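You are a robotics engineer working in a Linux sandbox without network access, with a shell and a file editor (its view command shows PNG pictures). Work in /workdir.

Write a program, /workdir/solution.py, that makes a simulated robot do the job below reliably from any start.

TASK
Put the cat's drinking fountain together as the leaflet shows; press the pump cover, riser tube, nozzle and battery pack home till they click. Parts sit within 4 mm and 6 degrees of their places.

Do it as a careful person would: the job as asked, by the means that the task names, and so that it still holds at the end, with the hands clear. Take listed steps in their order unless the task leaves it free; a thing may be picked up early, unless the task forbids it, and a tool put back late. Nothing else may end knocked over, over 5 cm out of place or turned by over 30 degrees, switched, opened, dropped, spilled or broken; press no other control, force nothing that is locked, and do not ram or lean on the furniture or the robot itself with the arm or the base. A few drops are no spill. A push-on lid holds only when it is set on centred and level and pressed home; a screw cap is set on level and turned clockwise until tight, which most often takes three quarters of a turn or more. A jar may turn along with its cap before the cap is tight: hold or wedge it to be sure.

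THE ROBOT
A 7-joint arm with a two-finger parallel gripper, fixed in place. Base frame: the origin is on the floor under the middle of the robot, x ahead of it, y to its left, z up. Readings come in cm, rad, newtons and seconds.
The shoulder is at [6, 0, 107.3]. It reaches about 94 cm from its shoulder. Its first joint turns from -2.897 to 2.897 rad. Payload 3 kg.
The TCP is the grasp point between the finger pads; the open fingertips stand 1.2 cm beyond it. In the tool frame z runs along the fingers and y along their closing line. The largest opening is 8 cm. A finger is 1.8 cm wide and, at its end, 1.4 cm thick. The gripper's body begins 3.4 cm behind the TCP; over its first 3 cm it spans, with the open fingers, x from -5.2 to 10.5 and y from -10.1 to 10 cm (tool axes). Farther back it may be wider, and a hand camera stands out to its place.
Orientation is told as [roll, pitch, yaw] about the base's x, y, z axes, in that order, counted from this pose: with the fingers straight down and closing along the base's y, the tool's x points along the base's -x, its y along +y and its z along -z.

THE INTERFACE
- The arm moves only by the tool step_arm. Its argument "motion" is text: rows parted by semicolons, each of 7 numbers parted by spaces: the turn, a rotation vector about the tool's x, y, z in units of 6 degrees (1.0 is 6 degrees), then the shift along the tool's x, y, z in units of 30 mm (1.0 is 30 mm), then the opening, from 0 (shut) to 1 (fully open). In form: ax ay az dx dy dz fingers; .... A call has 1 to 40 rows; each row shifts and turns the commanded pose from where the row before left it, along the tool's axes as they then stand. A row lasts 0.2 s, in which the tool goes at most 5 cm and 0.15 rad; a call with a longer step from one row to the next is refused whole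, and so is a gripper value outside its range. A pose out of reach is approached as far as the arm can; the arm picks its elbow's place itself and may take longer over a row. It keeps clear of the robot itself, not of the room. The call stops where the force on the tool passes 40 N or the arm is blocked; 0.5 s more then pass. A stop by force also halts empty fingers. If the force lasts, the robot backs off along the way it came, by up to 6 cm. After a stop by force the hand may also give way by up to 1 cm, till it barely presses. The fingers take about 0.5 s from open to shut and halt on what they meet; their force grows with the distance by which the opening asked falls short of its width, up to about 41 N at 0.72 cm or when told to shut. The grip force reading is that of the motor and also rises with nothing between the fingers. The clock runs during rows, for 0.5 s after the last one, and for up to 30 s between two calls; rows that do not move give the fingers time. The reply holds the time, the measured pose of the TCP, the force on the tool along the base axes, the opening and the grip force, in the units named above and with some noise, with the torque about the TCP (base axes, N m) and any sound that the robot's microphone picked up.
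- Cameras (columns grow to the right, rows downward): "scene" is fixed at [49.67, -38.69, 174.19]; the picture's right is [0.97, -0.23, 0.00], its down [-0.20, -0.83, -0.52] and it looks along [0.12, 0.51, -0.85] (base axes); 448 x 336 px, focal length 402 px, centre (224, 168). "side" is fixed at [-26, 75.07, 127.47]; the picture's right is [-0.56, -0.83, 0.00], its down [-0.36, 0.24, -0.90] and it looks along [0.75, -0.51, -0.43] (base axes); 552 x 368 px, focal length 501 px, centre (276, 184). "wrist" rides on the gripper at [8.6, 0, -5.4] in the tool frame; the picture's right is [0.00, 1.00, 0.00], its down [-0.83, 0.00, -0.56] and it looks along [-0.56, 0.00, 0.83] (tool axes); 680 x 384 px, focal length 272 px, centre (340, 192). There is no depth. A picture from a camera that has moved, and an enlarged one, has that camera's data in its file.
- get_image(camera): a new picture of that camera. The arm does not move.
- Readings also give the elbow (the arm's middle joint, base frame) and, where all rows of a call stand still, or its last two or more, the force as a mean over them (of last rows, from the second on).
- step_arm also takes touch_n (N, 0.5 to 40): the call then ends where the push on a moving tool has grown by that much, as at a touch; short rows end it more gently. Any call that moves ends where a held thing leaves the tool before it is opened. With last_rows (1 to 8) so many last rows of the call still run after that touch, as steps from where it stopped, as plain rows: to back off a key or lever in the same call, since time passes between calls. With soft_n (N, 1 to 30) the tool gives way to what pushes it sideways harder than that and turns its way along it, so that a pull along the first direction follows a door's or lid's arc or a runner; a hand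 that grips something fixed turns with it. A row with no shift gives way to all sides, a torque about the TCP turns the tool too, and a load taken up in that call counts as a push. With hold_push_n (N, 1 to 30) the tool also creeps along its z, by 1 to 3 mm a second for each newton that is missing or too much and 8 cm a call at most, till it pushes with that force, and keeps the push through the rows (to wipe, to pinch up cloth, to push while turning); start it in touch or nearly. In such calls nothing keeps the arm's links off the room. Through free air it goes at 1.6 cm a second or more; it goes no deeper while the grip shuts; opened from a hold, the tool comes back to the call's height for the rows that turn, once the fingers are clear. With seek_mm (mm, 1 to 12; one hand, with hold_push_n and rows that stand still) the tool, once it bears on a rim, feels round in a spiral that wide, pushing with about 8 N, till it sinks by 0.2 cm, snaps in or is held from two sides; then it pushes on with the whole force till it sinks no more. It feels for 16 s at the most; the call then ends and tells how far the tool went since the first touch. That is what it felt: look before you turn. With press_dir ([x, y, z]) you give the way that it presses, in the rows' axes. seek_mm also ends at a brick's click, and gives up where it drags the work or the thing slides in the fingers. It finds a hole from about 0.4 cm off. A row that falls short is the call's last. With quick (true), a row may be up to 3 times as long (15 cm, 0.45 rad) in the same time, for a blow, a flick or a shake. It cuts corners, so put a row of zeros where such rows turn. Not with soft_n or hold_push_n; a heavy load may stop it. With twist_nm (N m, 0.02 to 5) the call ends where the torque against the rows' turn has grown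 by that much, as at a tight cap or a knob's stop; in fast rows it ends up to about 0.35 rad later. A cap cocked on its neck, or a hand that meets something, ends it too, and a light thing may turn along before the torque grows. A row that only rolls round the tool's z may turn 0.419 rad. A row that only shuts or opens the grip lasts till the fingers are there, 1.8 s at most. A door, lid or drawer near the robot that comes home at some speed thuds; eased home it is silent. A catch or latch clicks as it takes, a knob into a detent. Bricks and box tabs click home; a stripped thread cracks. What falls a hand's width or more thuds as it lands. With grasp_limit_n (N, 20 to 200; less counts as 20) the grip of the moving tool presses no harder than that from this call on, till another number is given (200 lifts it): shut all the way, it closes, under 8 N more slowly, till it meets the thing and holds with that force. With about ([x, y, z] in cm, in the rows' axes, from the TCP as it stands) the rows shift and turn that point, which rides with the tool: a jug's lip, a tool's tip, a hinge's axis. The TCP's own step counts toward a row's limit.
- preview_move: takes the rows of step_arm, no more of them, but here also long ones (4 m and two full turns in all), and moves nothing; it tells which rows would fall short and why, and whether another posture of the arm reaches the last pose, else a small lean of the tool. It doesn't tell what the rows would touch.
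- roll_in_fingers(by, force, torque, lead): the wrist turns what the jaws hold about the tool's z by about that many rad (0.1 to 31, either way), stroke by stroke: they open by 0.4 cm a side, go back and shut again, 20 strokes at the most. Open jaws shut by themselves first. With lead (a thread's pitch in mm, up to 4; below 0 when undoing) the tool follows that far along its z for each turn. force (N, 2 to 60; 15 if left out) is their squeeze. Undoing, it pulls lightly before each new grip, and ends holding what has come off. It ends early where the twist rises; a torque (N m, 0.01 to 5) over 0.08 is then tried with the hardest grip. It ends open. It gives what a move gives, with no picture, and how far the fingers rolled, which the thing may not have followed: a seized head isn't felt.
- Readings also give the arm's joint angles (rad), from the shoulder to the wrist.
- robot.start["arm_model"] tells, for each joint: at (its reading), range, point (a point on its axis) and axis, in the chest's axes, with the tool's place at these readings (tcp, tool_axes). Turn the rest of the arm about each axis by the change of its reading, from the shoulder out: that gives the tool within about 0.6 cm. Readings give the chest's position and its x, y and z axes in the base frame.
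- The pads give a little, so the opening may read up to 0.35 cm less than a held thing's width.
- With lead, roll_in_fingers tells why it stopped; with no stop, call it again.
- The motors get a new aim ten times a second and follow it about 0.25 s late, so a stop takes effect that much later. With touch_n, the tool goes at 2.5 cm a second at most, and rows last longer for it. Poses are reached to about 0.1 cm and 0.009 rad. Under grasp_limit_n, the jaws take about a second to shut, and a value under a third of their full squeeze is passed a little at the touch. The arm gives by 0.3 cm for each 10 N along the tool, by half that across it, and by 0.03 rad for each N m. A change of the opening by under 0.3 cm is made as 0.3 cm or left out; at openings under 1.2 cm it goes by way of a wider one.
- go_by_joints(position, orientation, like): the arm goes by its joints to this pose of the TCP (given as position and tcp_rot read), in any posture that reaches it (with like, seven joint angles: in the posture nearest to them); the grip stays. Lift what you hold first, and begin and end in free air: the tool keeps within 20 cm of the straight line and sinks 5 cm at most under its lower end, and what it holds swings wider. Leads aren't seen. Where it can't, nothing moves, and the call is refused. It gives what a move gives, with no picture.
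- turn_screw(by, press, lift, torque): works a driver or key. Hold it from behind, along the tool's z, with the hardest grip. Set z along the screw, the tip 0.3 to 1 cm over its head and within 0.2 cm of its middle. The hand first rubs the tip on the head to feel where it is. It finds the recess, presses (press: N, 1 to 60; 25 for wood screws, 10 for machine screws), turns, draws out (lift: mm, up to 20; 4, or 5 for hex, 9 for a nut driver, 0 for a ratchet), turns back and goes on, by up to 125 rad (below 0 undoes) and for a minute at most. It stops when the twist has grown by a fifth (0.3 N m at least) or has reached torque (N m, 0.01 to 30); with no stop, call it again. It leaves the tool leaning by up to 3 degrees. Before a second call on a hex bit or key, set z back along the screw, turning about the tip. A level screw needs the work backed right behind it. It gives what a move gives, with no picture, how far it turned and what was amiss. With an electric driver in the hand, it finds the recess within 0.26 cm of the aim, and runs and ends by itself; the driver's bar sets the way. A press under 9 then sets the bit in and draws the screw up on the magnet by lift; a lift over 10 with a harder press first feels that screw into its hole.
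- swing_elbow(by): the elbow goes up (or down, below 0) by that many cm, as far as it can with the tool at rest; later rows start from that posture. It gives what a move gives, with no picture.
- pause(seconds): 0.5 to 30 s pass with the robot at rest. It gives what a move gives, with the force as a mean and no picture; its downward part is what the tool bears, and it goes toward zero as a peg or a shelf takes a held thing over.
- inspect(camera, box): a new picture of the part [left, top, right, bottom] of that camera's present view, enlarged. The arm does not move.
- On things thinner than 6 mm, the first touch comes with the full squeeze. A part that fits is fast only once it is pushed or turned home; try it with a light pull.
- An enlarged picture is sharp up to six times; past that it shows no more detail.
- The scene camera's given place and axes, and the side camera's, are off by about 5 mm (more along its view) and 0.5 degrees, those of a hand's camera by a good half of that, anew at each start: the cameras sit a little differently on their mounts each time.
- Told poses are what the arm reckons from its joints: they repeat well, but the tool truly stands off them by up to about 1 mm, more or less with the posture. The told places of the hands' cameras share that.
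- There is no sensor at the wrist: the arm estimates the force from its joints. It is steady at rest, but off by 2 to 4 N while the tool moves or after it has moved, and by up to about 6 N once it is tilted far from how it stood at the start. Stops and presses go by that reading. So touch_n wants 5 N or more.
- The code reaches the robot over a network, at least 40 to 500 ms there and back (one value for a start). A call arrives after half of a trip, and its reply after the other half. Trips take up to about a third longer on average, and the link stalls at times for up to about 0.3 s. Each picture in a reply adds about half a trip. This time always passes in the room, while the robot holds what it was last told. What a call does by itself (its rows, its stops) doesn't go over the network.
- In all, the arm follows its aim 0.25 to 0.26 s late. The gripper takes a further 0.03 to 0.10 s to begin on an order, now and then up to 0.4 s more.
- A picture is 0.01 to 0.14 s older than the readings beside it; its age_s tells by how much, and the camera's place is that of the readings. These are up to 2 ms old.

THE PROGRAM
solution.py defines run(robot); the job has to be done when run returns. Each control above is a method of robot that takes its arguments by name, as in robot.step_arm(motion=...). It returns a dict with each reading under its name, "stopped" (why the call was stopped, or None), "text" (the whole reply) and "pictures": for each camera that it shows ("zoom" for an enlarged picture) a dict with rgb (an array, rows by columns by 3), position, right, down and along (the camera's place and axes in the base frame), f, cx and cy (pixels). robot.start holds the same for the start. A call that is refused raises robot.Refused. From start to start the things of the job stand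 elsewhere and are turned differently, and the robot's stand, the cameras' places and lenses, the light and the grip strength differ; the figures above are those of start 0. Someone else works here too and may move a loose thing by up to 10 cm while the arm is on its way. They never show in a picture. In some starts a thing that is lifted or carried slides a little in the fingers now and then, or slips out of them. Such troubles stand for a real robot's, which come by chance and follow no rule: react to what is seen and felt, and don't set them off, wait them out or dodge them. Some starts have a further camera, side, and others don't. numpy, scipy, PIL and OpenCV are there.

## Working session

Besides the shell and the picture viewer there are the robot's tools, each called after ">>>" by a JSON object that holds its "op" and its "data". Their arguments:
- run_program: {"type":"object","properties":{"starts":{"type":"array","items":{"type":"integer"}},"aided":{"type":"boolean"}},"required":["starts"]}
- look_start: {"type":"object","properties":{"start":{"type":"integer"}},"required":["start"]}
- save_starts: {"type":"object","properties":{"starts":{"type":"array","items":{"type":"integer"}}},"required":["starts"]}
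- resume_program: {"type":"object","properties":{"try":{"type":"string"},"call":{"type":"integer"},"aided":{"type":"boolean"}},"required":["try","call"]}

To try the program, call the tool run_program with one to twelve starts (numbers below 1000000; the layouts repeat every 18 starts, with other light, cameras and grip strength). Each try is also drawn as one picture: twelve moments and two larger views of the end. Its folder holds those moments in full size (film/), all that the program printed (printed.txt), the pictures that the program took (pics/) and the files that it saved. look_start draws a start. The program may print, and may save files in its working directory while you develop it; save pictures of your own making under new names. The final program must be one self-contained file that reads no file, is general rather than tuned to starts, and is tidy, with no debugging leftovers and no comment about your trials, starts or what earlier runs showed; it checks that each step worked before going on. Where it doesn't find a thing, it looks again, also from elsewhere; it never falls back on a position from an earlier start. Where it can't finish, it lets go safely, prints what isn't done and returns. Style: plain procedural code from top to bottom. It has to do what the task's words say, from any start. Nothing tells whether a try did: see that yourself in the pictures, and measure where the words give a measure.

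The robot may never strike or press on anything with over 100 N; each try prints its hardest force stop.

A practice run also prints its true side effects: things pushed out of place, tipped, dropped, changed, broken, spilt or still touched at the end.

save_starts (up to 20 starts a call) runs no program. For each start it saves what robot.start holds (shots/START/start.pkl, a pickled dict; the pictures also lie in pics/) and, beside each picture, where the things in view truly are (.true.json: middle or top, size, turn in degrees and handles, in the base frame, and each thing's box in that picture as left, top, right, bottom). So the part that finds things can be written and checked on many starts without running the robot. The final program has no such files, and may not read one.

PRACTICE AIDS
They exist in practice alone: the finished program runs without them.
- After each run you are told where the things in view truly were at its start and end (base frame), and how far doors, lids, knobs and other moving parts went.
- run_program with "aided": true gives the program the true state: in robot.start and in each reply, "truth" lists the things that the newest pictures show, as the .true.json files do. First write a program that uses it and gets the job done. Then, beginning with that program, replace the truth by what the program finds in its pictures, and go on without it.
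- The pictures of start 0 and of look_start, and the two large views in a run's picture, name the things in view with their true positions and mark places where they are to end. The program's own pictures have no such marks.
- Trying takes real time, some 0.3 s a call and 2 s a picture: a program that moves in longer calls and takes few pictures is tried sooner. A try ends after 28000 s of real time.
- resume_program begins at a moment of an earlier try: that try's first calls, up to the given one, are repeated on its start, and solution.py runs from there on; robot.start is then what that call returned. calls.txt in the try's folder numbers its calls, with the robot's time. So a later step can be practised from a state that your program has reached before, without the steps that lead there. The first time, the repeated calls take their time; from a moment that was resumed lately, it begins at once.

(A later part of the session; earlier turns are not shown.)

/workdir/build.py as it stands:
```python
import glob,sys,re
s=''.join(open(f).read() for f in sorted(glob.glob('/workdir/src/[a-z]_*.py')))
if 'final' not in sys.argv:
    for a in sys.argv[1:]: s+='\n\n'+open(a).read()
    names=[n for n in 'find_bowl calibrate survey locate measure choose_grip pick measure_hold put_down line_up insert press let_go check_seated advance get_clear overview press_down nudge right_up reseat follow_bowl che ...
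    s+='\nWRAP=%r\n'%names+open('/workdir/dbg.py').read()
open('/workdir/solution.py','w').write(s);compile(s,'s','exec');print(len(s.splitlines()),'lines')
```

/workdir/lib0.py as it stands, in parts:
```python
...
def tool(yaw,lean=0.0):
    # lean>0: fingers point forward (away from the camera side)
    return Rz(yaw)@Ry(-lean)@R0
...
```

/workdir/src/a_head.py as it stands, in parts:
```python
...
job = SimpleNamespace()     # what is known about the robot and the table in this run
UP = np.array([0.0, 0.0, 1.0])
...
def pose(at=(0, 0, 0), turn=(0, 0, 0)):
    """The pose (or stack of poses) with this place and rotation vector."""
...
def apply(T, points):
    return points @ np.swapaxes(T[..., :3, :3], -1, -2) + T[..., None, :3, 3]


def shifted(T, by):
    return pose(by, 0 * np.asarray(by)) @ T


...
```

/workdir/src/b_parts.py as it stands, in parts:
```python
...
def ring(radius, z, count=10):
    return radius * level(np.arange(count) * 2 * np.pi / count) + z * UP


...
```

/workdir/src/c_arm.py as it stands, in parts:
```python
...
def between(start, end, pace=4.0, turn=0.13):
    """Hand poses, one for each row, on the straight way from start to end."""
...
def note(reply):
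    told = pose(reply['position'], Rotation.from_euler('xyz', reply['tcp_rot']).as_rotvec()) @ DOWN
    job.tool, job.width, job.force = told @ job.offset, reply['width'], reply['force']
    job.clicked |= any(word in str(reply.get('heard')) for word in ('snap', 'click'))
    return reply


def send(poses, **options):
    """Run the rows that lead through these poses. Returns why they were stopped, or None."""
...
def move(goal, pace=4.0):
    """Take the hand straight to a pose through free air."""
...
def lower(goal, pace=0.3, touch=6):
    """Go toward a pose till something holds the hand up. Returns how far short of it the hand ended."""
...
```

>>> {"op": "resume_program", "data": {"try": "019_start9", "call": 366, "aided": true}}

```text
start 9: the program ran to its end; ended at 508 s after 5 calls; force stops 0; side effects: wj basket is still touched; picture: runs/026_start9/film.png
truly, at the start (base frame, cm): cat fountain bowl middle [58.9, -26.9, 78.2], turned -93.0 degrees; fountain pump middle [32.6, -14.1, 75.3], turned 125.0 degrees; impeller middle [29.2, 0.7, 75.3], turned 50.0 degrees; foam sleeve middle [42.1, 10.2, 75.7], turned 150.0 degrees; filter basket middle [60.1, -2.8, 75.7], turned -159.0 degrees; carbon filter middle [33.2, -38.6, 74.8], turned -101.0 degrees; carbon filter middle [32.0, -28.1, 74.8], turned -143.0 degrees; carbon filter middle [36.4, -58.9, 74.8], turned 70.0 degrees; steel drinking dish middle [61.7, -52.0, 75.1], turned -86.0 degrees; flower spout middle [32.0, -48.9, 74.8], turned -166.0 degrees; pump cover middle [43.9, -14.0, 75.6], turned 93.0 degrees; riser tube middle [40.6, 19.9, 74.9], turned 57.0 degrees; nozzle middle [44.7, -34.8, 74.8], turned -144.0 degrees; battery pack middle [41.5, -45.1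, 75.0], turned -9.0 degrees; small drying block middle [37.8, 0.5, 74.8], turned -90.0 degrees; fountain leaflet middle [83.0, -29.0, 87.3], turned -89.0 degrees
truly, at the end (base frame, cm): cat fountain bowl middle [58.9, -26.9, 78.2], turned -93.0 degrees; fountain pump middle [59.1, -25.1, 76.3], turned 108.0 degrees; impeller middle [59.1, -25.1, 77.1], turned 14.0 degrees; foam sleeve middle [59.0, -25.1, 76.7], turned 129.0 degrees; filter basket middle [59.1, -25.1, 87.5], turned 147.0 degrees; carbon filter middle [33.2, -38.6, 74.8], turned -101.0 degrees; carbon filter middle [32.0, -28.1, 74.8], turned -143.0 degrees; carbon filter middle [36.4, -58.9, 74.8], turned 70.0 degrees; steel drinking dish middle [61.7, -52.0, 75.1], turned -86.0 degrees; flower spout middle [32.0, -48.9, 74.8], turned -166.0 degrees; pump cover middle [59.1, -25.1, 78.4], turned 97.0 degrees; riser tube middle [59.1, -25.2, 82.7], turned -52.0 degrees; nozzle middle [44.7, -34.8, 74.8], turned -144.0 degrees; battery pack middle [41.5, -45.1, 75.0], turned -9.0 degrees; fountain leaflet middle [83.0, -29.0, 87.3], turned -89.0 degrees; small drying block middle [37.8, 0.5, 74.8], turned -90.0 degrees
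lower [ 0.01 -0.03 -1.34] 88.53 [-1.3, 0.5, 2.5]
0.3 [ 0.    0.02 -1.35] 88.52 [-1.3, -0.2, 6.4]
0.5 [ 0.01 -0.06 -1.36] 88.51 [-0.9, 0.1, 11.6]
0.75 [ 0.01 -0.07 -1.37] 88.5 [-1.9, 0.3, 16.5]
calls 5 pics 0 cpu 0 t 508.3
```

>>> {"op": "resume_program", "data": {"try": "019_start15", "call": 292, "aided": true}}

```text
start 15: the program ran to its end; ended at 359 s after 5 calls; force stops 0; side effects: wj basket is still touched; picture: runs/027_start15/film.png
truly, at the start (base frame, cm): cat fountain bowl middle [42.2, 51.1, 78.2], turned -38.0 degrees; fountain pump middle [13.5, 47.5, 75.3], turned 5.0 degrees; impeller middle [46.9, 68.7, 75.3], turned -152.0 degrees; foam sleeve middle [7.9, 62.2, 75.7], turned -19.0 degrees; filter basket middle [25.5, 81.0, 75.7], turned -24.0 degrees; carbon filter middle [55.0, 22.1, 74.8], turned -50.0 degrees; carbon filter middle [42.6, 27.6, 74.8], turned -164.0 degrees; carbon filter middle [72.8, 17.2, 74.8], turned -75.0 degrees; steel drinking dish middle [81.5, 32.2, 75.1], turned 12.0 degrees; flower spout middle [53.5, 62.7, 74.8], turned -33.0 degrees; pump cover middle [31.2, 62.7, 75.6], turned 72.0 degrees; riser tube middle [26.0, 48.9, 74.9], turned -54.0 degrees; nozzle middle [30.4, 36.2, 74.8], turned 86.0 degrees; battery pack middle [59.2, 37.5, 75.0], turned -132.0 degrees; small drying block middle [15.8, 58.9, 74.8], turned -45.0 degrees
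truly, at the end (base frame, cm): cat fountain bowl middle [42.2, 51.1, 78.2], turned -38.0 degrees; fountain pump middle [40.8, 52.1, 76.3], turned -26.0 degrees; impeller middle [40.8, 52.2, 77.1], turned -69.0 degrees; foam sleeve middle [40.8, 52.2, 76.7], turned -77.0 degrees; filter basket middle [40.7, 52.1, 87.5], turned -38.0 degrees; carbon filter middle [55.0, 22.1, 74.8], turned -50.0 degrees; carbon filter middle [42.6, 27.6, 74.8], turned -164.0 degrees; carbon filter middle [72.8, 17.2, 74.8], turned -75.0 degrees; steel drinking dish middle [81.5, 32.2, 75.1], turned 12.0 degrees; flower spout middle [53.5, 62.7, 74.8], turned -33.0 degrees; pump cover middle [40.8, 52.1, 78.4], turned -14.0 degrees; riser tube middle [40.8, 52.2, 82.7], turned 28.0 degrees; nozzle middle [30.4, 36.2, 74.8], turned 86.0 degrees; battery pack middle [59.2, 37.5, 75.0], turned -132.0 degrees; small drying block middle [15.8, 58.9, 74.8], turned -45.0 degrees; fountain leaflet middle [63.3, 73.4, 87.3], turned -45.0 degrees
lower [ 0.05  0.01 -1.42] 88.83 [0.2, 1.4, 1.1]
0.3 [-0.02  0.03 -1.44] 88.81 [0.4, 2.2, 7.4]
0.5 [ 0.07 -0.01 -1.44] 88.81 [1.0, 1.3, 10.6]
0.75 [ 0.07  0.04 -1.46] 88.79 [1.4, -0.2, 13.4]
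calls 5 pics 0 cpu 0 t 359.3
```

```bash
cd /workdir && cat > x_grid.py <<'E'
def run(robot):
    job.robot, job.offset, job.mount_error, job.clicked = robot, np.eye(4), np.eye(4), False
    note(robot.start);job.aim, job.opening, job.held = job.tool, 0, None
    job.shoulder=np.array([6,0,107.3])
    top=job.tool
    def say(w): print(w,(job.tool[:3,3]-top[:3,3]).round(2),job.tool[2,3].round(2),job.force)
    goal=shifted(top,-6.65*UP)
    for k in range(6):
        short=lower(goal,0.2);say('lower')
        if short<0.3: break
        z=job.tool[2,3];base=shifted(goal,(z-goal[2,3])*UP);axis=pose((*apply(top,np.array([[0,0,0.3]]))[0,:2],86.1))
        for deep,rock in ((0.4,0.04),(0.7,0.04),(0.9,0.04),(1.2,0.03),(1.5,0.02)):
            send([shifted(axis@pose(turn=rock*a)@inv(axis)@base,-deep*UP) for a in [0*UP,*ring(1,0,8),*ring(1,0,8)[:2],0*UP]]);say(deep)
            if job.tool[2,3]<z-0.2: break
        else: break
E
python3 build.py x_grid.py
```

```text
1367 lines
```

>>> {"op": "resume_program", "data": {"try": "019_start12", "call": 255}}

```text
start 12: the program ran to its end; ended at 341 s after 7 calls; force stops 0; side effects: wj basket is still touched; picture: runs/028_start12/film.png
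truly, at the start (base frame, cm): cat fountain bowl middle [19.1, 66.3, 78.2], turned 106.0 degrees; fountain pump middle [29.7, 46.2, 75.3], turned 36.0 degrees; impeller middle [-21.9, 62.2, 75.3], turned -161.0 degrees; foam sleeve middle [15.8, 43.3, 75.7], turned 81.0 degrees; filter basket middle [-3.4, 70.8, 75.7], turned -5.0 degrees; carbon filter middle [47.1, 50.4, 74.8], turned 61.0 degrees; carbon filter middle [35.1, 57.1, 74.8], turned -126.0 degrees; carbon filter middle [73.1, 47.5, 74.8], turned -140.0 degrees; steel drinking dish middle [62.2, 65.0, 75.1], turned 85.0 degrees; flower spout middle [61.1, 46.7, 74.8], turned -117.0 degrees; pump cover middle [-18.7, 52.6, 75.6], turned 17.0 degrees; riser tube middle [0.9, 53.5, 74.9], turned -118.0 degrees; nozzle middle [13.0, 49.8, 74.8], turned -55.0 degrees; battery pack middle [37.8, 66.3, 75.0], turned 102.0 degrees; small drying block middle [-0.5, 47.8, 74.8], turned 0.0 degrees
truly, at the end (base frame, cm): cat fountain bowl middle [19.1, 66.3, 78.2], turned 106.0 degrees; foam sleeve middle [19.5, 64.6, 76.7], turned 93.0 degrees; filter basket middle [19.5, 64.8, 87.5], turned -14.0 degrees; carbon filter middle [47.1, 50.4, 74.8], turned 61.0 degrees; carbon filter middle [35.1, 57.1, 74.8], turned -126.0 degrees; carbon filter middle [73.1, 47.5, 74.8], turned -140.0 degrees; steel drinking dish middle [62.2, 65.0, 75.1], turned 85.0 degrees; flower spout middle [61.1, 46.7, 74.8], turned -117.0 degrees; pump cover middle [19.5, 64.6, 78.4], turned -26.0 degrees; riser tube middle [19.5, 64.7, 82.7], turned 31.0 degrees; nozzle middle [13.0, 49.8, 74.8], turned -55.0 degrees; battery pack middle [37.8, 66.3, 75.0], turned 102.0 degrees; fountain leaflet middle [17.4, 91.7, 87.3],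 turned 3.0 degrees; small drying block middle [-0.5, 47.8, 74.8], turned 0.0 degrees
lower [ 0.1   0.07 -1.27] 88.55 [-0.4, 0.0, 3.2]
0.4 [ 0.05  0.1  -1.29] 88.53 [0.7, 1.3, 7.0]
0.7 [ 0.04  0.15 -1.31] 88.51 [1.4, 1.5, 10.6]
0.9 [ 0.03  0.22 -1.34] 88.48 [2.5, -0.8, 14.9]
1.2 [ 0.06  0.18 -1.36] 88.46 [1.4, -0.3, 18.3]
1.5 [ 0.13  0.27 -1.37] 88.45 [0.6, -1.3, 24.3]
calls 7 pics 0 cpu 0 t 341.1
```

>>> {"op": "resume_program", "data": {"try": "019_start9", "call": 366}}

```text
start 9: the program ran to its end; ended at 532 s after 14 calls; force stops 0; side effects: wj basket is still touched; picture: runs/029_start9/film.png
truly, at the start (base frame, cm): cat fountain bowl middle [58.9, -26.9, 78.2], turned -93.0 degrees; fountain pump middle [32.6, -14.1, 75.3], turned 125.0 degrees; impeller middle [29.2, 0.7, 75.3], turned 50.0 degrees; foam sleeve middle [42.1, 10.2, 75.7], turned 150.0 degrees; filter basket middle [60.1, -2.8, 75.7], turned -159.0 degrees; carbon filter middle [33.2, -38.6, 74.8], turned -101.0 degrees; carbon filter middle [32.0, -28.1, 74.8], turned -143.0 degrees; carbon filter middle [36.4, -58.9, 74.8], turned 70.0 degrees; steel drinking dish middle [61.7, -52.0, 75.1], turned -86.0 degrees; flower spout middle [32.0, -48.9, 74.8], turned -166.0 degrees; pump cover middle [43.9, -14.0, 75.6], turned 93.0 degrees; riser tube middle [40.6, 19.9, 74.9], turned 57.0 degrees; nozzle middle [44.7, -34.8, 74.8], turned -144.0 degrees; battery pack middle [41.5, -45.1, 75.0], turned -9.0 degrees; small drying block middle [37.8, 0.5, 74.8], turned -90.0 degrees; fountain leaflet middle [83.0, -29.0, 87.3], turned -89.0 degrees
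truly, at the end (base frame, cm): cat fountain bowl middle [58.9, -26.9, 78.2], turned -93.0 degrees; foam sleeve middle [59.0, -25.1, 76.7], turned 129.0 degrees; filter basket middle [59.1, -25.2, 87.5], turned 147.0 degrees; carbon filter middle [33.2, -38.6, 74.8], turned -101.0 degrees; carbon filter middle [32.0, -28.1, 74.8], turned -143.0 degrees; carbon filter middle [36.4, -58.9, 74.8], turned 70.0 degrees; steel drinking dish middle [61.7, -52.0, 75.1], turned -86.0 degrees; flower spout middle [32.0, -48.9, 74.8], turned -166.0 degrees; pump cover middle [59.1, -25.2, 78.4], turned 107.0 degrees; riser tube middle [59.1, -25.2, 82.6], turned -48.0 degrees; nozzle middle [44.7, -34.8, 74.8], turned -144.0 degrees; battery pack middle [41.5, -45.1, 75.0], turned -9.0 degrees; fountain leaflet middle [83.0, -29.0, 87.3], turned -89.0 degrees; small drying block middle [37.8, 0.5, 74.8], turned -90.0 degrees
lower [ 0.01 -0.03 -1.34] 88.53 [-1.3, 0.5, 2.5]
0.4 [-0.02 -0.06 -1.36] 88.51 [-0.5, 0.5, 10.3]
0.7 [ 0.   -0.08 -1.36] 88.51 [-0.4, 0.7, 13.3]
0.9 [ 0.03 -0.09 -1.36] 88.51 [-2.3, 0.9, 18.5]
1.2 [ 0.04 -0.18 -1.44] 88.43 [-3.9, -1.4, 24.5]
1.5 [ 0.06 -0.06 -1.65] 88.22 [-3.4, 0.6, 24.2]
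lower [ 0.02  0.02 -1.92] 87.95 [-1.1, -0.4, 2.0]
0.4 [ 0.   -0.02 -1.93] 87.94 [-1.1, -0.2, 9.2]
0.7 [ 0.   -0.03 -1.95] 87.92 [-0.5, -1.1, 16.2]
0.9 [ 0.01 -0.06 -1.95] 87.92 [-1.4, 0.0, 18.5]
1.2 [ 0.05 -0.12 -1.95] 87.92 [-1.3, 0.6, 26.0]
1.5 [ 0.05 -0.19 -1.97] 87.9 [-2.6, 1.1, 31.3]
calls 14 pics 0 cpu 0 t 532.1
```

>>> {"op": "resume_program", "data": {"try": "019_start15", "call": 292}}

```text
start 15: the program ran to its end; ended at 393 s after 24 calls; force stops 0; side effects: wj basket is still touched; picture: runs/030_start15/film.png
truly, at the start (base frame, cm): cat fountain bowl middle [42.2, 51.1, 78.2], turned -38.0 degrees; fountain pump middle [13.5, 47.5, 75.3], turned 5.0 degrees; impeller middle [46.9, 68.7, 75.3], turned -152.0 degrees; foam sleeve middle [7.9, 62.2, 75.7], turned -19.0 degrees; filter basket middle [25.5, 81.0, 75.7], turned -24.0 degrees; carbon filter middle [55.0, 22.1, 74.8], turned -50.0 degrees; carbon filter middle [42.6, 27.6, 74.8], turned -164.0 degrees; carbon filter middle [72.8, 17.2, 74.8], turned -75.0 degrees; steel drinking dish middle [81.5, 32.2, 75.1], turned 12.0 degrees; flower spout middle [53.5, 62.7, 74.8], turned -33.0 degrees; pump cover middle [31.2, 62.7, 75.6], turned 72.0 degrees; riser tube middle [26.0, 48.9, 74.9], turned -54.0 degrees; nozzle middle [30.4, 36.2, 74.8], turned 86.0 degrees; battery pack middle [59.2, 37.5, 75.0], turned -132.0 degrees; small drying block middle [15.8, 58.9, 74.8], turned -45.0 degrees
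truly, at the end (base frame, cm): cat fountain bowl middle [42.2, 51.1, 78.2], turned -38.0 degrees; filter basket middle [40.6, 52.0, 82.7], turned -37.0 degrees; carbon filter middle [55.0, 22.1, 74.8], turned -50.0 degrees; carbon filter middle [42.6, 27.6, 74.8], turned -164.0 degrees; carbon filter middle [72.8, 17.2, 74.8], turned -75.0 degrees; steel drinking dish middle [81.5, 32.2, 75.1], turned 12.0 degrees; flower spout middle [53.5, 62.7, 74.8], turned -33.0 degrees; riser tube middle [40.7, 52.1, 82.7], turned 23.0 degrees; nozzle middle [30.4, 36.2, 74.8], turned 86.0 degrees; battery pack middle [59.2, 37.5, 75.0], turned -132.0 degrees; small drying block middle [15.8, 58.9, 74.8], turned -45.0 degrees; fountain leaflet middle [63.3, 73.4, 87.3], turned -45.0 degrees
lower [ 0.06  0.01 -1.44] 88.81 [-0.2, 1.5, 1.1]
0.4 [ 0.    0.01 -1.47] 88.78 [0.2, 1.4, 8.4]
0.7 [ 0.02  0.09 -1.49] 88.76 [-0.3, 0.2, 13.0]
0.9 [ 0.08  0.09 -1.52] 88.73 [-0.8, 0.0, 16.6]
1.2 [ 0.11  0.04 -1.66] 88.59 [-0.3, -0.8, 18.1]
lower [ 0.17  0.21 -1.91] 88.34 [-1.2, 0.4, 1.8]
0.4 [ 0.02 -0.12 -2.26] 87.99 [-0.5, 0.5, -0.6]
lower [ 0.02 -0.11 -4.1 ] 86.15 [-0.1, 0.2, 0.5]
0.4 [ 0.03  0.04 -4.5 ] 85.75 [-0.7, 0.5, -0.1]
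lower [ 0.04 -0.01 -5.05] 85.2 [0.5, 1.0, 1.6]
0.4 [-0.08  0.02 -5.43] 84.82 [0.3, 0.5, 1.8]
lower [ 0.01  0.03 -5.53] 84.72 [0.0, 2.0, 1.8]
0.4 [-0.04 -0.07 -5.94] 84.31 [0.9, 1.8, 1.3]
lower [ 0.   -0.05 -6.6 ] 83.65 [-0.1, 0.6, 0.4]
calls 24 pics 0 cpu 0 t 392.6
```

```bash
cd /workdir
cat > x_grid.py <<'E'
def run(robot):
    job.robot, job.offset, job.mount_error, job.clicked = robot, np.eye(4), np.eye(4), False
    note(robot.start);job.aim, job.opening, job.held = job.tool, 0, None
    job.shoulder=np.array([6,0,107.3])
    top=job.tool;axis=pose((*apply(top,np.array([[0,0,0.3]]))[0,:2],86.1))
    def say(w): print(w,(job.tool[:3,3]-top[:3,3]).round(2),job.tool[2,3].round(2),job.force)
    goal=shifted(top,-6.65*UP)
    short=lower(goal,0.2);say('lower')
    for a in (15,7,-8,-15,-22,22,30,11,-4,-11,4,19):
        if short<0.3: break
        z=job.tool[2,3]+0.3;g=axis@pose(turn=np.radians(a)*UP)@inv(axis)@goal
        up=shifted(job.aim,(z-job.aim[2,3])*UP)
        send([up,up]+between(up,shifted(g,(z-g[2,3])*UP),1,0.07));say('   up')
        short=lower(g,0.2);say(a)
E
python3 build.py x_grid.py
```

```text
1366 lines
```

>>> {"op": "resume_program", "data": {"try": "019_start12", "call": 255}}

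```text
start 12: the program ran to its end; ended at 381 s after 38 calls; force stops 0; side effects: wj basket is still touched; picture: runs/031_start12/film.png
truly, at the start (base frame, cm): cat fountain bowl middle [19.1, 66.3, 78.2], turned 106.0 degrees; fountain pump middle [29.7, 46.2, 75.3], turned 36.0 degrees; impeller middle [-21.9, 62.2, 75.3], turned -161.0 degrees; foam sleeve middle [15.8, 43.3, 75.7], turned 81.0 degrees; filter basket middle [-3.4, 70.8, 75.7], turned -5.0 degrees; carbon filter middle [47.1, 50.4, 74.8], turned 61.0 degrees; carbon filter middle [35.1, 57.1, 74.8], turned -126.0 degrees; carbon filter middle [73.1, 47.5, 74.8], turned -140.0 degrees; steel drinking dish middle [62.2, 65.0, 75.1], turned 85.0 degrees; flower spout middle [61.1, 46.7, 74.8], turned -117.0 degrees; pump cover middle [-18.7, 52.6, 75.6], turned 17.0 degrees; riser tube middle [0.9, 53.5, 74.9], turned -118.0 degrees; nozzle middle [13.0, 49.8, 74.8], turned -55.0 degrees; battery pack middle [37.8, 66.3, 75.0], turned 102.0 degrees; small drying block middle [-0.5, 47.8, 74.8], turned 0.0 degrees
truly, at the end (base frame, cm): cat fountain bowl middle [19.1, 66.3, 78.2], turned 106.0 degrees; fountain pump middle [19.6, 64.6, 76.3], turned 90.0 degrees; impeller middle [19.6, 64.6, 77.1], turned -161.0 degrees; foam sleeve middle [19.5, 64.6, 76.7], turned 93.0 degrees; filter basket middle [19.3, 64.5, 87.6], turned 5.0 degrees; carbon filter middle [47.1, 50.4, 74.8], turned 61.0 degrees; carbon filter middle [35.1, 57.1, 74.8], turned -126.0 degrees; carbon filter middle [73.1, 47.5, 74.8], turned -140.0 degrees; steel drinking dish middle [62.2, 65.0, 75.1], turned 85.0 degrees; flower spout middle [61.1, 46.7, 74.8], turned -117.0 degrees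; pump cover middle [19.6, 64.6, 78.5], turned -7.0 degrees; riser tube middle [19.5, 64.6, 82.7], turned 50.0 degrees; nozzle middle [13.0, 49.8, 74.8], turned -55.0 degrees; battery pack middle [37.8, 66.3, 75.0], turned 102.0 degrees; fountain leaflet middle [17.4, 91.7, 87.3], turned 3.0 degrees; small drying block middle [-0.5, 47.8, 74.8], turned 0.0 degrees
lower [ 0.1   0.07 -1.27] 88.55 [-0.5, 0.1, 3.3]
   up [-0.11 -0.09 -0.98] 88.84 [0.6, 0.1, -0.7]
15 [-0.01 -0.05 -1.23] 88.59 [-0.4, -0.9, 2.2]
   up [-0.05  0.   -0.97] 88.85 [0.0, -0.2, -1.2]
7 [ 0.    0.02 -1.24] 88.58 [0.0, -0.2, 1.8]
   up [-0.08  0.03 -0.96] 88.86 [0.3, 1.6, -0.1]
-8 [-0.07  0.06 -1.24] 88.58 [1.0, 0.2, 2.9]
   up [-0.05 -0.01 -0.99] 88.83 [0.6, 0.9, -0.9]
-15 [ 0.03 -0.02 -1.25] 88.57 [0.8, 0.7, 1.9]
   up [-0.05 -0.11 -0.98] 88.84 [0.4, 1.2, -0.2]
-22 [ 0.01 -0.03 -1.26] 88.56 [0.2, 0.0, 2.0]
   up [-0.12 -0.03 -0.99] 88.83 [0.0, 0.1, 0.3]
22 [-0.01  0.   -1.23] 88.59 [0.4, -1.1, 1.9]
   up [-0.03 -0.04 -0.97] 88.85 [0.2, 0.0, 0.0]
30 [ 0.03  0.   -1.23] 88.59 [-0.1, -0.4, 1.9]
   up [-0.09 -0.07 -0.98] 88.84 [-0.1, 0.1, -0.7]
11 [-0.03 -0.05 -1.22] 88.6 [0.6, 0.1, 1.3]
   up [-0.05  0.   -0.98] 88.84 [-0.1, 0.6, -0.8]
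-4 [ 0.02 -0.02 -1.24] 88.58 [0.2, -0.2, 2.2]
   up [-0.09  0.03 -0.96] 88.86 [-0.7, 0.1, -0.4]
-11 [ 0.    0.04 -1.24] 88.58 [0.1, -0.5, 1.9]
   up [-0.06 -0.06 -1.02] 88.8 [-0.4, 0.1, -0.7]
4 [-0.02 -0.02 -1.25] 88.57 [-0.3, 0.0, 1.7]
   up [-0.06  0.   -0.99] 88.83 [0.1, 0.2, -1.5]
19 [ 0.    0.01 -1.24] 88.58 [-0.1, -0.2, 1.1]
calls 38 pics 0 cpu 0 t 381.1
```

>>> {"op": "resume_program", "data": {"try": "019_start9", "call": 366}}

```text
start 9: the program ran to its end; ended at 558 s after 38 calls; force stops 0; side effects: wj basket is still touched; picture: runs/032_start9/film.png
truly, at the start (base frame, cm): cat fountain bowl middle [58.9, -26.9, 78.2], turned -93.0 degrees; fountain pump middle [32.6, -14.1, 75.3], turned 125.0 degrees; impeller middle [29.2, 0.7, 75.3], turned 50.0 degrees; foam sleeve middle [42.1, 10.2, 75.7], turned 150.0 degrees; filter basket middle [60.1, -2.8, 75.7], turned -159.0 degrees; carbon filter middle [33.2, -38.6, 74.8], turned -101.0 degrees; carbon filter middle [32.0, -28.1, 74.8], turned -143.0 degrees; carbon filter middle [36.4, -58.9, 74.8], turned 70.0 degrees; steel drinking dish middle [61.7, -52.0, 75.1], turned -86.0 degrees; flower spout middle [32.0, -48.9, 74.8], turned -166.0 degrees; pump cover middle [43.9, -14.0, 75.6], turned 93.0 degrees; riser tube middle [40.6, 19.9, 74.9], turned 57.0 degrees; nozzle middle [44.7, -34.8, 74.8], turned -144.0 degrees; battery pack middle [41.5, -45.1, 75.0], turned -9.0 degrees; small drying block middle [37.8, 0.5, 74.8], turned -90.0 degrees; fountain leaflet middle [83.0, -29.0, 87.3], turned -89.0 degrees
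truly, at the end (base frame, cm): cat fountain bowl middle [58.9, -26.9, 78.2], turned -93.0 degrees; fountain pump middle [59.0, -25.2, 76.3], turned 140.0 degrees; impeller middle [59.0, -25.1, 77.1], turned 47.0 degrees; foam sleeve middle [59.0, -25.1, 76.7], turned 129.0 degrees; filter basket middle [59.1, -25.0, 87.5], turned 166.0 degrees; carbon filter middle [33.2, -38.6, 74.8], turned -101.0 degrees; carbon filter middle [32.0, -28.1, 74.8], turned -143.0 degrees; carbon filter middle [36.4, -58.9, 74.8], turned 70.0 degrees; steel drinking dish middle [61.7, -52.0, 75.1], turned -86.0 degrees; flower spout middle [32.0, -48.9, 74.8], turned -166.0 degrees; pump cover middle [59.1, -25.1, 78.5], turned 129.0 degrees; riser tube middle [59.1, -25.1, 82.7], turned -28.0 degrees; nozzle middle [44.7, -34.8, 74.8], turned -144.0 degrees; battery pack middle [41.5, -45.1, 75.0], turned -9.0 degrees; fountain leaflet middle [83.0, -29.0, 87.3], turned -89.0 degrees; small drying block middle [37.8, 0.5, 74.8], turned -90.0 degrees
lower [ 0.01 -0.03 -1.34] 88.53 [-1.3, 0.5, 2.5]
   up [-0.02  0.1  -1.11] 88.76 [-0.7, -0.2, -1.0]
15 [-0.04  0.04 -1.33] 88.54 [-1.7, 0.4, 1.5]
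   up [ 0.04  0.08 -1.03] 88.84 [-0.8, 0.5, -0.2]
7 [-0.03  0.02 -1.32] 88.55 [-1.1, -0.4, 1.4]
   up [ 0.06  0.02 -1.08] 88.79 [-1.2, 0.3, 0.4]
-8 [ 0.03  0.01 -1.33] 88.54 [-0.4, -0.1, 1.6]
   up [ 0.02  0.03 -1.04] 88.83 [1.0, 0.8, -0.8]
-15 [-0.01  0.07 -1.32] 88.55 [-1.1, -1.2, 1.2]
   up [ 0.07  0.02 -1.07] 88.8 [-1.8, 0.1, 0.8]
-22 [ 0.02 -0.05 -1.31] 88.56 [-0.6, 0.6, 0.7]
   up [ 0.03 -0.04 -1.05] 88.82 [-0.7, 0.4, -0.8]
22 [ 0.03 -0.08 -1.34] 88.53 [-1.4, -0.9, 1.0]
   up [-0.01  0.07 -1.07] 88.8 [0.1, -0.3, -0.3]
30 [ 0.01 -0.04 -1.34] 88.53 [-1.2, 0.3, 1.8]
   up [ 0.    0.06 -1.09] 88.78 [-1.4, -0.4, 1.0]
11 [ 0.    0.08 -1.3 ] 88.57 [-0.3, 0.3, 2.1]
   up [ 0.03  0.05 -1.02] 88.85 [-0.7, 0.1, -0.3]
-4 [ 0.01 -0.07 -1.33] 88.54 [-0.6, 1.5, 2.0]
   up [-0.01  0.09 -1.09] 88.78 [-0.2, 0.8, 0.3]
-11 [-0.02  0.   -1.35] 88.52 [-2.1, -0.9, 1.8]
   up [ 0.01  0.11 -1.07] 88.8 [-1.1, 0.2, -0.1]
4 [ 0.   -0.01 -1.33] 88.54 [-1.4, -0.5, 1.1]
   up [ 0.05  0.13 -1.12] 88.75 [-1.1, 0.0, 1.4]
19 [ 0.03  0.04 -1.32] 88.55 [-1.7, -0.7, 1.3]
calls 38 pics 0 cpu 0 t 558.3
```

>>> {"op": "resume_program", "data": {"try": "019_start15", "call": 292}}

```text
start 15: the program ran to its end; ended at 405 s after 38 calls; force stops 0; side effects: wj basket is still touched; picture: runs/033_start15/film.png
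truly, at the start (base frame, cm): cat fountain bowl middle [42.2, 51.1, 78.2], turned -38.0 degrees; fountain pump middle [13.5, 47.5, 75.3], turned 5.0 degrees; impeller middle [46.9, 68.7, 75.3], turned -152.0 degrees; foam sleeve middle [7.9, 62.2, 75.7], turned -19.0 degrees; filter basket middle [25.5, 81.0, 75.7], turned -24.0 degrees; carbon filter middle [55.0, 22.1, 74.8], turned -50.0 degrees; carbon filter middle [42.6, 27.6, 74.8], turned -164.0 degrees; carbon filter middle [72.8, 17.2, 74.8], turned -75.0 degrees; steel drinking dish middle [81.5, 32.2, 75.1], turned 12.0 degrees; flower spout middle [53.5, 62.7, 74.8], turned -33.0 degrees; pump cover middle [31.2, 62.7, 75.6], turned 72.0 degrees; riser tube middle [26.0, 48.9, 74.9], turned -54.0 degrees; nozzle middle [30.4, 36.2, 74.8], turned 86.0 degrees; battery pack middle [59.2, 37.5, 75.0], turned -132.0 degrees; small drying block middle [15.8, 58.9, 74.8], turned -45.0 degrees
truly, at the end (base frame, cm): cat fountain bowl middle [42.2, 51.1, 78.2], turned -38.0 degrees; fountain pump middle [40.7, 52.1, 76.3], turned 0.0 degrees; impeller middle [40.7, 52.1, 77.1], turned -43.0 degrees; foam sleeve middle [40.8, 52.2, 76.7], turned -77.0 degrees; filter basket middle [40.6, 52.0, 87.5], turned -19.0 degrees; carbon filter middle [55.0, 22.1, 74.8], turned -50.0 degrees; carbon filter middle [42.6, 27.6, 74.8], turned -164.0 degrees; carbon filter middle [72.8, 17.2, 74.8], turned -75.0 degrees; steel drinking dish middle [81.5, 32.2, 75.1], turned 12.0 degrees; flower spout middle [53.5, 62.7, 74.8], turned -33.0 degrees; pump cover middle [40.7, 52.1, 78.5], turned 11.0 degrees; riser tube middle [40.7, 52.1, 82.7], turned 47.0 degrees; nozzle middle [30.4, 36.2, 74.8], turned 86.0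 degrees; battery pack middle [59.2, 37.5, 75.0], turned -132.0 degrees; small drying block middle [15.8, 58.9, 74.8], turned -45.0 degrees; fountain leaflet middle [63.3, 73.4, 87.3], turned -45.0 degrees
lower [ 0.04  0.   -1.43] 88.82 [0.6, -0.2, 1.2]
   up [ 0.05 -0.02 -1.13] 89.12 [-0.8, 0.7, -0.4]
15 [ 0.05  0.01 -1.42] 88.83 [0.5, 1.0, 1.8]
   up [-0.02 -0.04 -1.14] 89.11 [0.0, 0.6, -0.6]
7 [ 0.05  0.02 -1.41] 88.84 [-0.1, 1.1, 2.4]
   up [-0.05 -0.03 -1.17] 89.08 [0.4, -0.3, -0.8]
-8 [-0.13  0.01 -1.39] 88.86 [0.7, 0.3, 2.2]
   up [ 0.04 -0.03 -1.11] 89.14 [0.0, -0.3, -0.5]
-15 [ 0.09 -0.02 -1.42] 88.83 [0.0, 1.1, 1.8]
   up [-0.14  0.05 -1.14] 89.11 [-0.1, 1.2, -1.9]
-22 [-0.06  0.06 -1.39] 88.86 [0.6, 1.9, 1.9]
   up [-0.04 -0.06 -1.15] 89.1 [0.7, -0.1, -0.6]
22 [ 0.09  0.01 -1.4 ] 88.85 [0.3, 0.4, 1.3]
   up [-0.02 -0.07 -1.12] 89.13 [1.8, 0.5, 0.4]
30 [ 0.04 -0.07 -1.39] 88.86 [1.4, 0.7, 1.4]
   up [-0.07 -0.04 -1.17] 89.08 [-0.4, 0.2, -1.0]
11 [ 0.03  0.02 -1.43] 88.82 [0.6, 0.3, 2.0]
   up [-0.11 -0.04 -1.17] 89.08 [-1.0, 0.5, 0.6]
-4 [-0.11 -0.02 -1.38] 88.87 [0.1, -0.6, 1.4]
   up [-0.05  0.03 -1.08] 89.17 [-0.1, 1.9, -0.9]
-11 [-0.01  0.03 -1.4 ] 88.85 [0.9, 1.6, 1.5]
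   up [ 0.01 -0.09 -1.16] 89.09 [-0.5, 1.6, 0.0]
4 [ 0.06 -0.02 -1.4 ] 88.85 [-0.3, 1.0, 1.6]
   up [-0.03 -0.04 -1.19] 89.06 [0.3, 0.8, -0.9]
19 [ 0.08 -0.06 -1.42] 88.83 [-0.7, 1.5, 1.1]
calls 38 pics 0 cpu 0 t 404.5
```

```bash
cd /workdir
cat > x_grid.py <<'E'
def run(robot):
    job.robot, job.offset, job.mount_error, job.clicked = robot, np.eye(4), np.eye(4), False
    note(robot.start);job.aim, job.opening, job.held = job.tool, 0, None
    job.shoulder=np.array([6,0,107.3])
    top=job.tool;axis=pose((*apply(top,np.array([[0,0,0.3]]))[0,:2],86.1))
    at=lambda a,d:shifted(axis@pose(turn=np.radians(a)*UP)@inv(axis)@top,-d*UP)
    out=[]
    for a in (0,7,-11,15,3,-6,19,-15,11,-3,22,-19):
        move(at(a-30,0.4),1.0)
        rows=[at(a-30+60*s,0.4+1.8*s) for s in np.linspace(0,1,19)[1:]]
        s=send(rows,touch_n=5);out.append('%.2f%s'%(job.tool[2,3],'*' if s else ''))
        if s: break
        send(rows[::-1][1:]+[at(a-30,0.4)])
    print(*out)
E
python3 build.py x_grid.py
```

```text
1366 lines
```

>>> {"op": "resume_program", "data": {"try": "019_start12", "call": 255}}

```text
start 12: the program ran to its end; ended at 327 s after 2 calls; force stops 0; side effects: wj basket is still touched; picture: runs/034_start12/film.png
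truly, at the start (base frame, cm): cat fountain bowl middle [19.1, 66.3, 78.2], turned 106.0 degrees; fountain pump middle [29.7, 46.2, 75.3], turned 36.0 degrees; impeller middle [-21.9, 62.2, 75.3], turned -161.0 degrees; foam sleeve middle [15.8, 43.3, 75.7], turned 81.0 degrees; filter basket middle [-3.4, 70.8, 75.7], turned -5.0 degrees; carbon filter middle [47.1, 50.4, 74.8], turned 61.0 degrees; carbon filter middle [35.1, 57.1, 74.8], turned -126.0 degrees; carbon filter middle [73.1, 47.5, 74.8], turned -140.0 degrees; steel drinking dish middle [62.2, 65.0, 75.1], turned 85.0 degrees; flower spout middle [61.1, 46.7, 74.8], turned -117.0 degrees; pump cover middle [-18.7, 52.6, 75.6], turned 17.0 degrees; riser tube middle [0.9, 53.5, 74.9], turned -118.0 degrees; nozzle middle [13.0, 49.8, 74.8], turned -55.0 degrees; battery pack middle [37.8, 66.3, 75.0], turned 102.0 degrees; small drying block middle [-0.5, 47.8, 74.8], turned 0.0 degrees
truly, at the end (base frame, cm): cat fountain bowl middle [19.1, 66.3, 78.2], turned 106.0 degrees; foam sleeve middle [19.5, 64.6, 76.7], turned 93.0 degrees; filter basket middle [19.4, 64.6, 87.8], turned -17.0 degrees; carbon filter middle [47.1, 50.4, 74.8], turned 61.0 degrees; carbon filter middle [35.1, 57.1, 74.8], turned -126.0 degrees; carbon filter middle [73.1, 47.5, 74.8], turned -140.0 degrees; steel drinking dish middle [62.2, 65.0, 75.1], turned 85.0 degrees; flower spout middle [61.1, 46.7, 74.8], turned -117.0 degrees; pump cover middle [19.6, 64.6, 78.4], turned -21.0 degrees; riser tube middle [19.6, 64.6, 82.7], turned 36.0 degrees; nozzle middle [13.0, 49.8, 74.8], turned -55.0 degrees; battery pack middle [37.8, 66.3, 75.0], turned 102.0 degrees; fountain leaflet middle [17.4, 91.7, 87.3],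 turned 3.0 degrees; small drying block middle [-0.5, 47.8, 74.8], turned 0.0 degrees
88.87*
calls 2 pics 0 cpu 0 t 326.7
```

>>> {"op": "resume_program", "data": {"try": "019_start9", "call": 366}}

```text
start 9: the program ran to its end; ended at 580 s after 26 calls; force stops 0; side effects: wj basket is still touched; picture: runs/035_start9/film.png
truly, at the start (base frame, cm): cat fountain bowl middle [58.9, -26.9, 78.2], turned -93.0 degrees; fountain pump middle [32.6, -14.1, 75.3], turned 125.0 degrees; impeller middle [29.2, 0.7, 75.3], turned 50.0 degrees; foam sleeve middle [42.1, 10.2, 75.7], turned 150.0 degrees; filter basket middle [60.1, -2.8, 75.7], turned -159.0 degrees; carbon filter middle [33.2, -38.6, 74.8], turned -101.0 degrees; carbon filter middle [32.0, -28.1, 74.8], turned -143.0 degrees; carbon filter middle [36.4, -58.9, 74.8], turned 70.0 degrees; steel drinking dish middle [61.7, -52.0, 75.1], turned -86.0 degrees; flower spout middle [32.0, -48.9, 74.8], turned -166.0 degrees; pump cover middle [43.9, -14.0, 75.6], turned 93.0 degrees; riser tube middle [40.6, 19.9, 74.9], turned 57.0 degrees; nozzle middle [44.7, -34.8, 74.8], turned -144.0 degrees; battery pack middle [41.5, -45.1, 75.0], turned -9.0 degrees; small drying block middle [37.8, 0.5, 74.8], turned -90.0 degrees; fountain leaflet middle [83.0, -29.0, 87.3], turned -89.0 degrees
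truly, at the end (base frame, cm): cat fountain bowl middle [58.9, -26.9, 78.2], turned -93.0 degrees; foam sleeve middle [59.1, -25.0, 76.7], turned 128.0 degrees; filter basket middle [59.1, -25.0, 87.6], turned 162.0 degrees; carbon filter middle [33.2, -38.6, 74.8], turned -101.0 degrees; carbon filter middle [32.0, -28.1, 74.8], turned -143.0 degrees; carbon filter middle [36.4, -58.9, 74.8], turned 70.0 degrees; steel drinking dish middle [61.7, -52.0, 75.1], turned -86.0 degrees; flower spout middle [32.0, -48.9, 74.8], turned -166.0 degrees; pump cover middle [59.1, -25.1, 78.5], turned 124.0 degrees; riser tube middle [59.1, -25.1, 82.7], turned -33.0 degrees; nozzle middle [44.7, -34.8, 74.8], turned -144.0 degrees; battery pack middle [41.5, -45.1, 75.0], turned -9.0 degrees; fountain leaflet middle [83.0, -29.0, 87.3], turned -89.0 degrees; small drying block middle [37.8, 0.5, 74.8], turned -90.0 degrees
87.70 87.67 87.68 87.68 87.71 87.75 87.67 87.64 88.61*
calls 26 pics 0 cpu 0 t 579.6
```

>>> {"op": "resume_program", "data": {"try": "019_start15", "call": 292}}

```text
start 15: the program ran to its end; ended at 351 s after 2 calls; force stops 0; side effects: wj basket is still touched; picture: runs/036_start15/film.png
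truly, at the start (base frame, cm): cat fountain bowl middle [42.2, 51.1, 78.2], turned -38.0 degrees; fountain pump middle [13.5, 47.5, 75.3], turned 5.0 degrees; impeller middle [46.9, 68.7, 75.3], turned -152.0 degrees; foam sleeve middle [7.9, 62.2, 75.7], turned -19.0 degrees; filter basket middle [25.5, 81.0, 75.7], turned -24.0 degrees; carbon filter middle [55.0, 22.1, 74.8], turned -50.0 degrees; carbon filter middle [42.6, 27.6, 74.8], turned -164.0 degrees; carbon filter middle [72.8, 17.2, 74.8], turned -75.0 degrees; steel drinking dish middle [81.5, 32.2, 75.1], turned 12.0 degrees; flower spout middle [53.5, 62.7, 74.8], turned -33.0 degrees; pump cover middle [31.2, 62.7, 75.6], turned 72.0 degrees; riser tube middle [26.0, 48.9, 74.9], turned -54.0 degrees; nozzle middle [30.4, 36.2, 74.8], turned 86.0 degrees; battery pack middle [59.2, 37.5, 75.0], turned -132.0 degrees; small drying block middle [15.8, 58.9, 74.8], turned -45.0 degrees
truly, at the end (base frame, cm): cat fountain bowl middle [42.2, 51.1, 78.2], turned -38.0 degrees; foam sleeve middle [40.8, 52.2, 76.7], turned -77.0 degrees; filter basket middle [40.7, 52.1, 87.5], turned -24.0 degrees; carbon filter middle [55.0, 22.1, 74.8], turned -50.0 degrees; carbon filter middle [42.6, 27.6, 74.8], turned -164.0 degrees; carbon filter middle [72.8, 17.2, 74.8], turned -75.0 degrees; steel drinking dish middle [81.5, 32.2, 75.1], turned 12.0 degrees; flower spout middle [53.5, 62.7, 74.8], turned -33.0 degrees; riser tube middle [40.8, 52.2, 82.7], turned 39.0 degrees; nozzle middle [30.4, 36.2, 74.8], turned 86.0 degrees; battery pack middle [59.2, 37.5, 75.0], turned -132.0 degrees; small drying block middle [15.8, 58.9, 74.8], turned -45.0 degrees; fountain leaflet middle [63.3, 73.4,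 87.3], turned -45.0 degrees
88.79*
calls 2 pics 0 cpu 0 t 350.5
```

```bash
cd /workdir
cat > x_grid.py <<'E'
def run(robot):
    job.robot, job.offset, job.mount_error, job.clicked = robot, np.eye(4), np.eye(4), False
    note(robot.start);job.aim, job.opening, job.held = job.tool, 0, None
    job.shoulder=np.array([6,0,107.3])
    top=job.tool;axis=pose((*apply(top,np.array([[0,0,0.3]]))[0,:2],86.1))
    at=lambda a,d:shifted(axis@pose(turn=np.radians(a)*UP)@inv(axis)@top,-d*UP)
    out=[]
    for a in (0,7,-11,15,3,-6,19,-15,11,-3,22,-19):
        move(at(a,0),1.0)
        s=send([at(a,1.4),at(a,2.8)]);d=top[2,3]-job.tool[2,3];out.append('%.2f/%.0f%s'%(d,job.force[2],'*' if s else ''))
        if s or d<2.5:
            for f in (25,30,35):
                send([job.aim]*5,hold_push_n=f,press_dir=[float(v) for v in -job.tool[2,:3]]);out.append('P%.2f/%.0f'%(top[2,3]-job.tool[2,3],job.force[2]))
                if top[2,3]-job.tool[2,3]>2.6: break
            break
        send([at(a,1.4),at(a,0)])
    print(*out)
E
python3 build.py x_grid.py
```

```text
1369 lines
```

>>> {"op": "resume_program", "data": {"try": "019_start12", "call": 255}}

```text
start 12: the program ran to its end; ended at 327 s after 5 calls; force stops 0; side effects: wj basket is still touched; picture: runs/037_start12/film.png
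truly, at the start (base frame, cm): cat fountain bowl middle [19.1, 66.3, 78.2], turned 106.0 degrees; fountain pump middle [29.7, 46.2, 75.3], turned 36.0 degrees; impeller middle [-21.9, 62.2, 75.3], turned -161.0 degrees; foam sleeve middle [15.8, 43.3, 75.7], turned 81.0 degrees; filter basket middle [-3.4, 70.8, 75.7], turned -5.0 degrees; carbon filter middle [47.1, 50.4, 74.8], turned 61.0 degrees; carbon filter middle [35.1, 57.1, 74.8], turned -126.0 degrees; carbon filter middle [73.1, 47.5, 74.8], turned -140.0 degrees; steel drinking dish middle [62.2, 65.0, 75.1], turned 85.0 degrees; flower spout middle [61.1, 46.7, 74.8], turned -117.0 degrees; pump cover middle [-18.7, 52.6, 75.6], turned 17.0 degrees; riser tube middle [0.9, 53.5, 74.9], turned -118.0 degrees; nozzle middle [13.0, 49.8, 74.8], turned -55.0 degrees; battery pack middle [37.8, 66.3, 75.0], turned 102.0 degrees; small drying block middle [-0.5, 47.8, 74.8], turned 0.0 degrees
truly, at the end (base frame, cm): cat fountain bowl middle [19.1, 66.3, 78.2], turned 106.0 degrees; foam sleeve middle [19.5, 64.6, 76.7], turned 93.0 degrees; filter basket middle [19.5, 64.8, 87.5], turned -14.0 degrees; carbon filter middle [47.1, 50.4, 74.8], turned 61.0 degrees; carbon filter middle [35.1, 57.1, 74.8], turned -126.0 degrees; carbon filter middle [73.1, 47.5, 74.8], turned -140.0 degrees; steel drinking dish middle [62.2, 65.0, 75.1], turned 85.0 degrees; flower spout middle [61.1, 46.7, 74.8], turned -117.0 degrees; pump cover middle [19.5, 64.7, 78.4], turned -26.0 degrees; riser tube middle [19.6, 64.7, 82.7], turned 31.0 degrees; nozzle middle [13.0, 49.8, 74.8], turned -55.0 degrees; battery pack middle [37.8, 66.3, 75.0], turned 102.0 degrees; fountain leaflet middle [17.4, 91.7, 87.3],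 turned 3.0 degrees; small drying block middle [-0.5, 47.8, 74.8], turned 0.0 degrees
Traceback (most recent call last):
  File "solution.py", line 1366, in run
    try: _run(_Rob(robot))
         ~~~~^^^^^^^^^^^^^
  File "solution.py", line 1300, in run
    send([job.aim]*5,hold_push_n=f,press_dir=[float(v) for v in -job.tool[2,:3]]);out.append('P%.2f/%.0f'%(top[2,3]-job.tool[2,3],job.force[2]))
    ~~~~^^^^^^^^^^^^^^^^^^^^^^^^^^^^^^^^^^^^^^^^^^^^^^^^^^^^^^^^^^^^^^^^^^^^^^^^^
  File "solution.py", line 267, in send
    stopped = note(job.robot.step_arm(motion=motion(job.aim, poses[first:first + 40]), **options))['stopped']
                   ~~~~~~~~~~~~~~~~~~^^^^^^^^^^^^^^^^^^^^^^^^^^^^^^^^^^^^^^^^^^^^^^^^^^^^^^^^^^^^
  File "solution.py", line 1319, in f
    try: r=getattr(s.r,n)(**k)
           ~~~~~~~~~~~~~~^^^^^
Refused: 35 is not a number from 1 to 30

calls 5 pics 0 cpu 0 t 327.4
```

>>> {"op": "resume_program", "data": {"try": "019_start9", "call": 366}}

```text
start 9: the program ran to its end; ended at 503 s after 8 calls; force stops 0; side effects: wj basket is still touched; picture: runs/038_start9/film.png
truly, at the start (base frame, cm): cat fountain bowl middle [58.9, -26.9, 78.2], turned -93.0 degrees; fountain pump middle [32.6, -14.1, 75.3], turned 125.0 degrees; impeller middle [29.2, 0.7, 75.3], turned 50.0 degrees; foam sleeve middle [42.1, 10.2, 75.7], turned 150.0 degrees; filter basket middle [60.1, -2.8, 75.7], turned -159.0 degrees; carbon filter middle [33.2, -38.6, 74.8], turned -101.0 degrees; carbon filter middle [32.0, -28.1, 74.8], turned -143.0 degrees; carbon filter middle [36.4, -58.9, 74.8], turned 70.0 degrees; steel drinking dish middle [61.7, -52.0, 75.1], turned -86.0 degrees; flower spout middle [32.0, -48.9, 74.8],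 turned -166.0 degrees; pump cover middle [43.9, -14.0, 75.6], turned 93.0 degrees; riser tube middle [40.6, 19.9, 74.9], turned 57.0 degrees; nozzle middle [44.7, -34.8, 74.8], turned -144.0 degrees; battery pack middle [41.5, -45.1, 75.0], turned -9.0 degrees; small drying block middle [37.8, 0.5, 74.8], turned -90.0 degrees; fountain leaflet middle [83.0, -29.0, 87.3], turned -89.0 degrees
truly, at the end (base frame, cm): cat fountain bowl middle [58.9, -26.9, 78.2], turned -93.0 degrees; foam sleeve middle [59.0, -25.1, 76.7], turned 129.0 degrees; filter basket middle [59.1, -25.2, 87.5], turned 154.0 degrees; carbon filter middle [33.2, -38.6, 74.8], turned -101.0 degrees; carbon filter middle [32.0, -28.1, 74.8], turned -143.0 degrees; carbon filter middle [36.4, -58.9, 74.8], turned 70.0 degrees; steel drinking dish middle [61.7, -52.0, 75.1], turned -86.0 degrees; flower spout middle [32.0, -48.9, 74.8], turned -166.0 degrees; pump cover middle [59.1, -25.1, 78.4], turned 109.0 degrees; riser tube middle [59.1, -25.2, 82.7], turned -48.0 degrees; nozzle middle [44.7, -34.8, 74.8], turned -144.0 degrees; battery pack middle [41.5, -45.1, 75.0], turned -9.0 degrees; fountain leaflet middle [83.0, -29.0, 87.3], turned -89.0 degrees; small drying block middle [37.8, 0.5, 74.8], turned -90.0 degrees
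Traceback (most recent call last):
  File "solution.py", line 1366, in run
    try: _run(_Rob(robot))
         ~~~~^^^^^^^^^^^^^
  File "solution.py", line 1300, in run
    send([job.aim]*5,hold_push_n=f,press_dir=[float(v) for v in -job.tool[2,:3]]);out.append('P%.2f/%.0f'%(top[2,3]-job.tool[2,3],job.force[2]))
    ~~~~^^^^^^^^^^^^^^^^^^^^^^^^^^^^^^^^^^^^^^^^^^^^^^^^^^^^^^^^^^^^^^^^^^^^^^^^^
  File "solution.py", line 267, in send
    stopped = note(job.robot.step_arm(motion=motion(job.aim, poses[first:first + 40]), **options))['stopped']
                   ~~~~~~~~~~~~~~~~~~^^^^^^^^^^^^^^^^^^^^^^^^^^^^^^^^^^^^^^^^^^^^^^^^^^^^^^^^^^^^
  File "solution.py", line 1319, in f
    try: r=getattr(s.r,n)(**k)
           ~~~~~~~~~~~~~~^^^^^
Refused: 35 is not a number from 1 to 30

calls 8 pics 0 cpu 0 t 502.4
```

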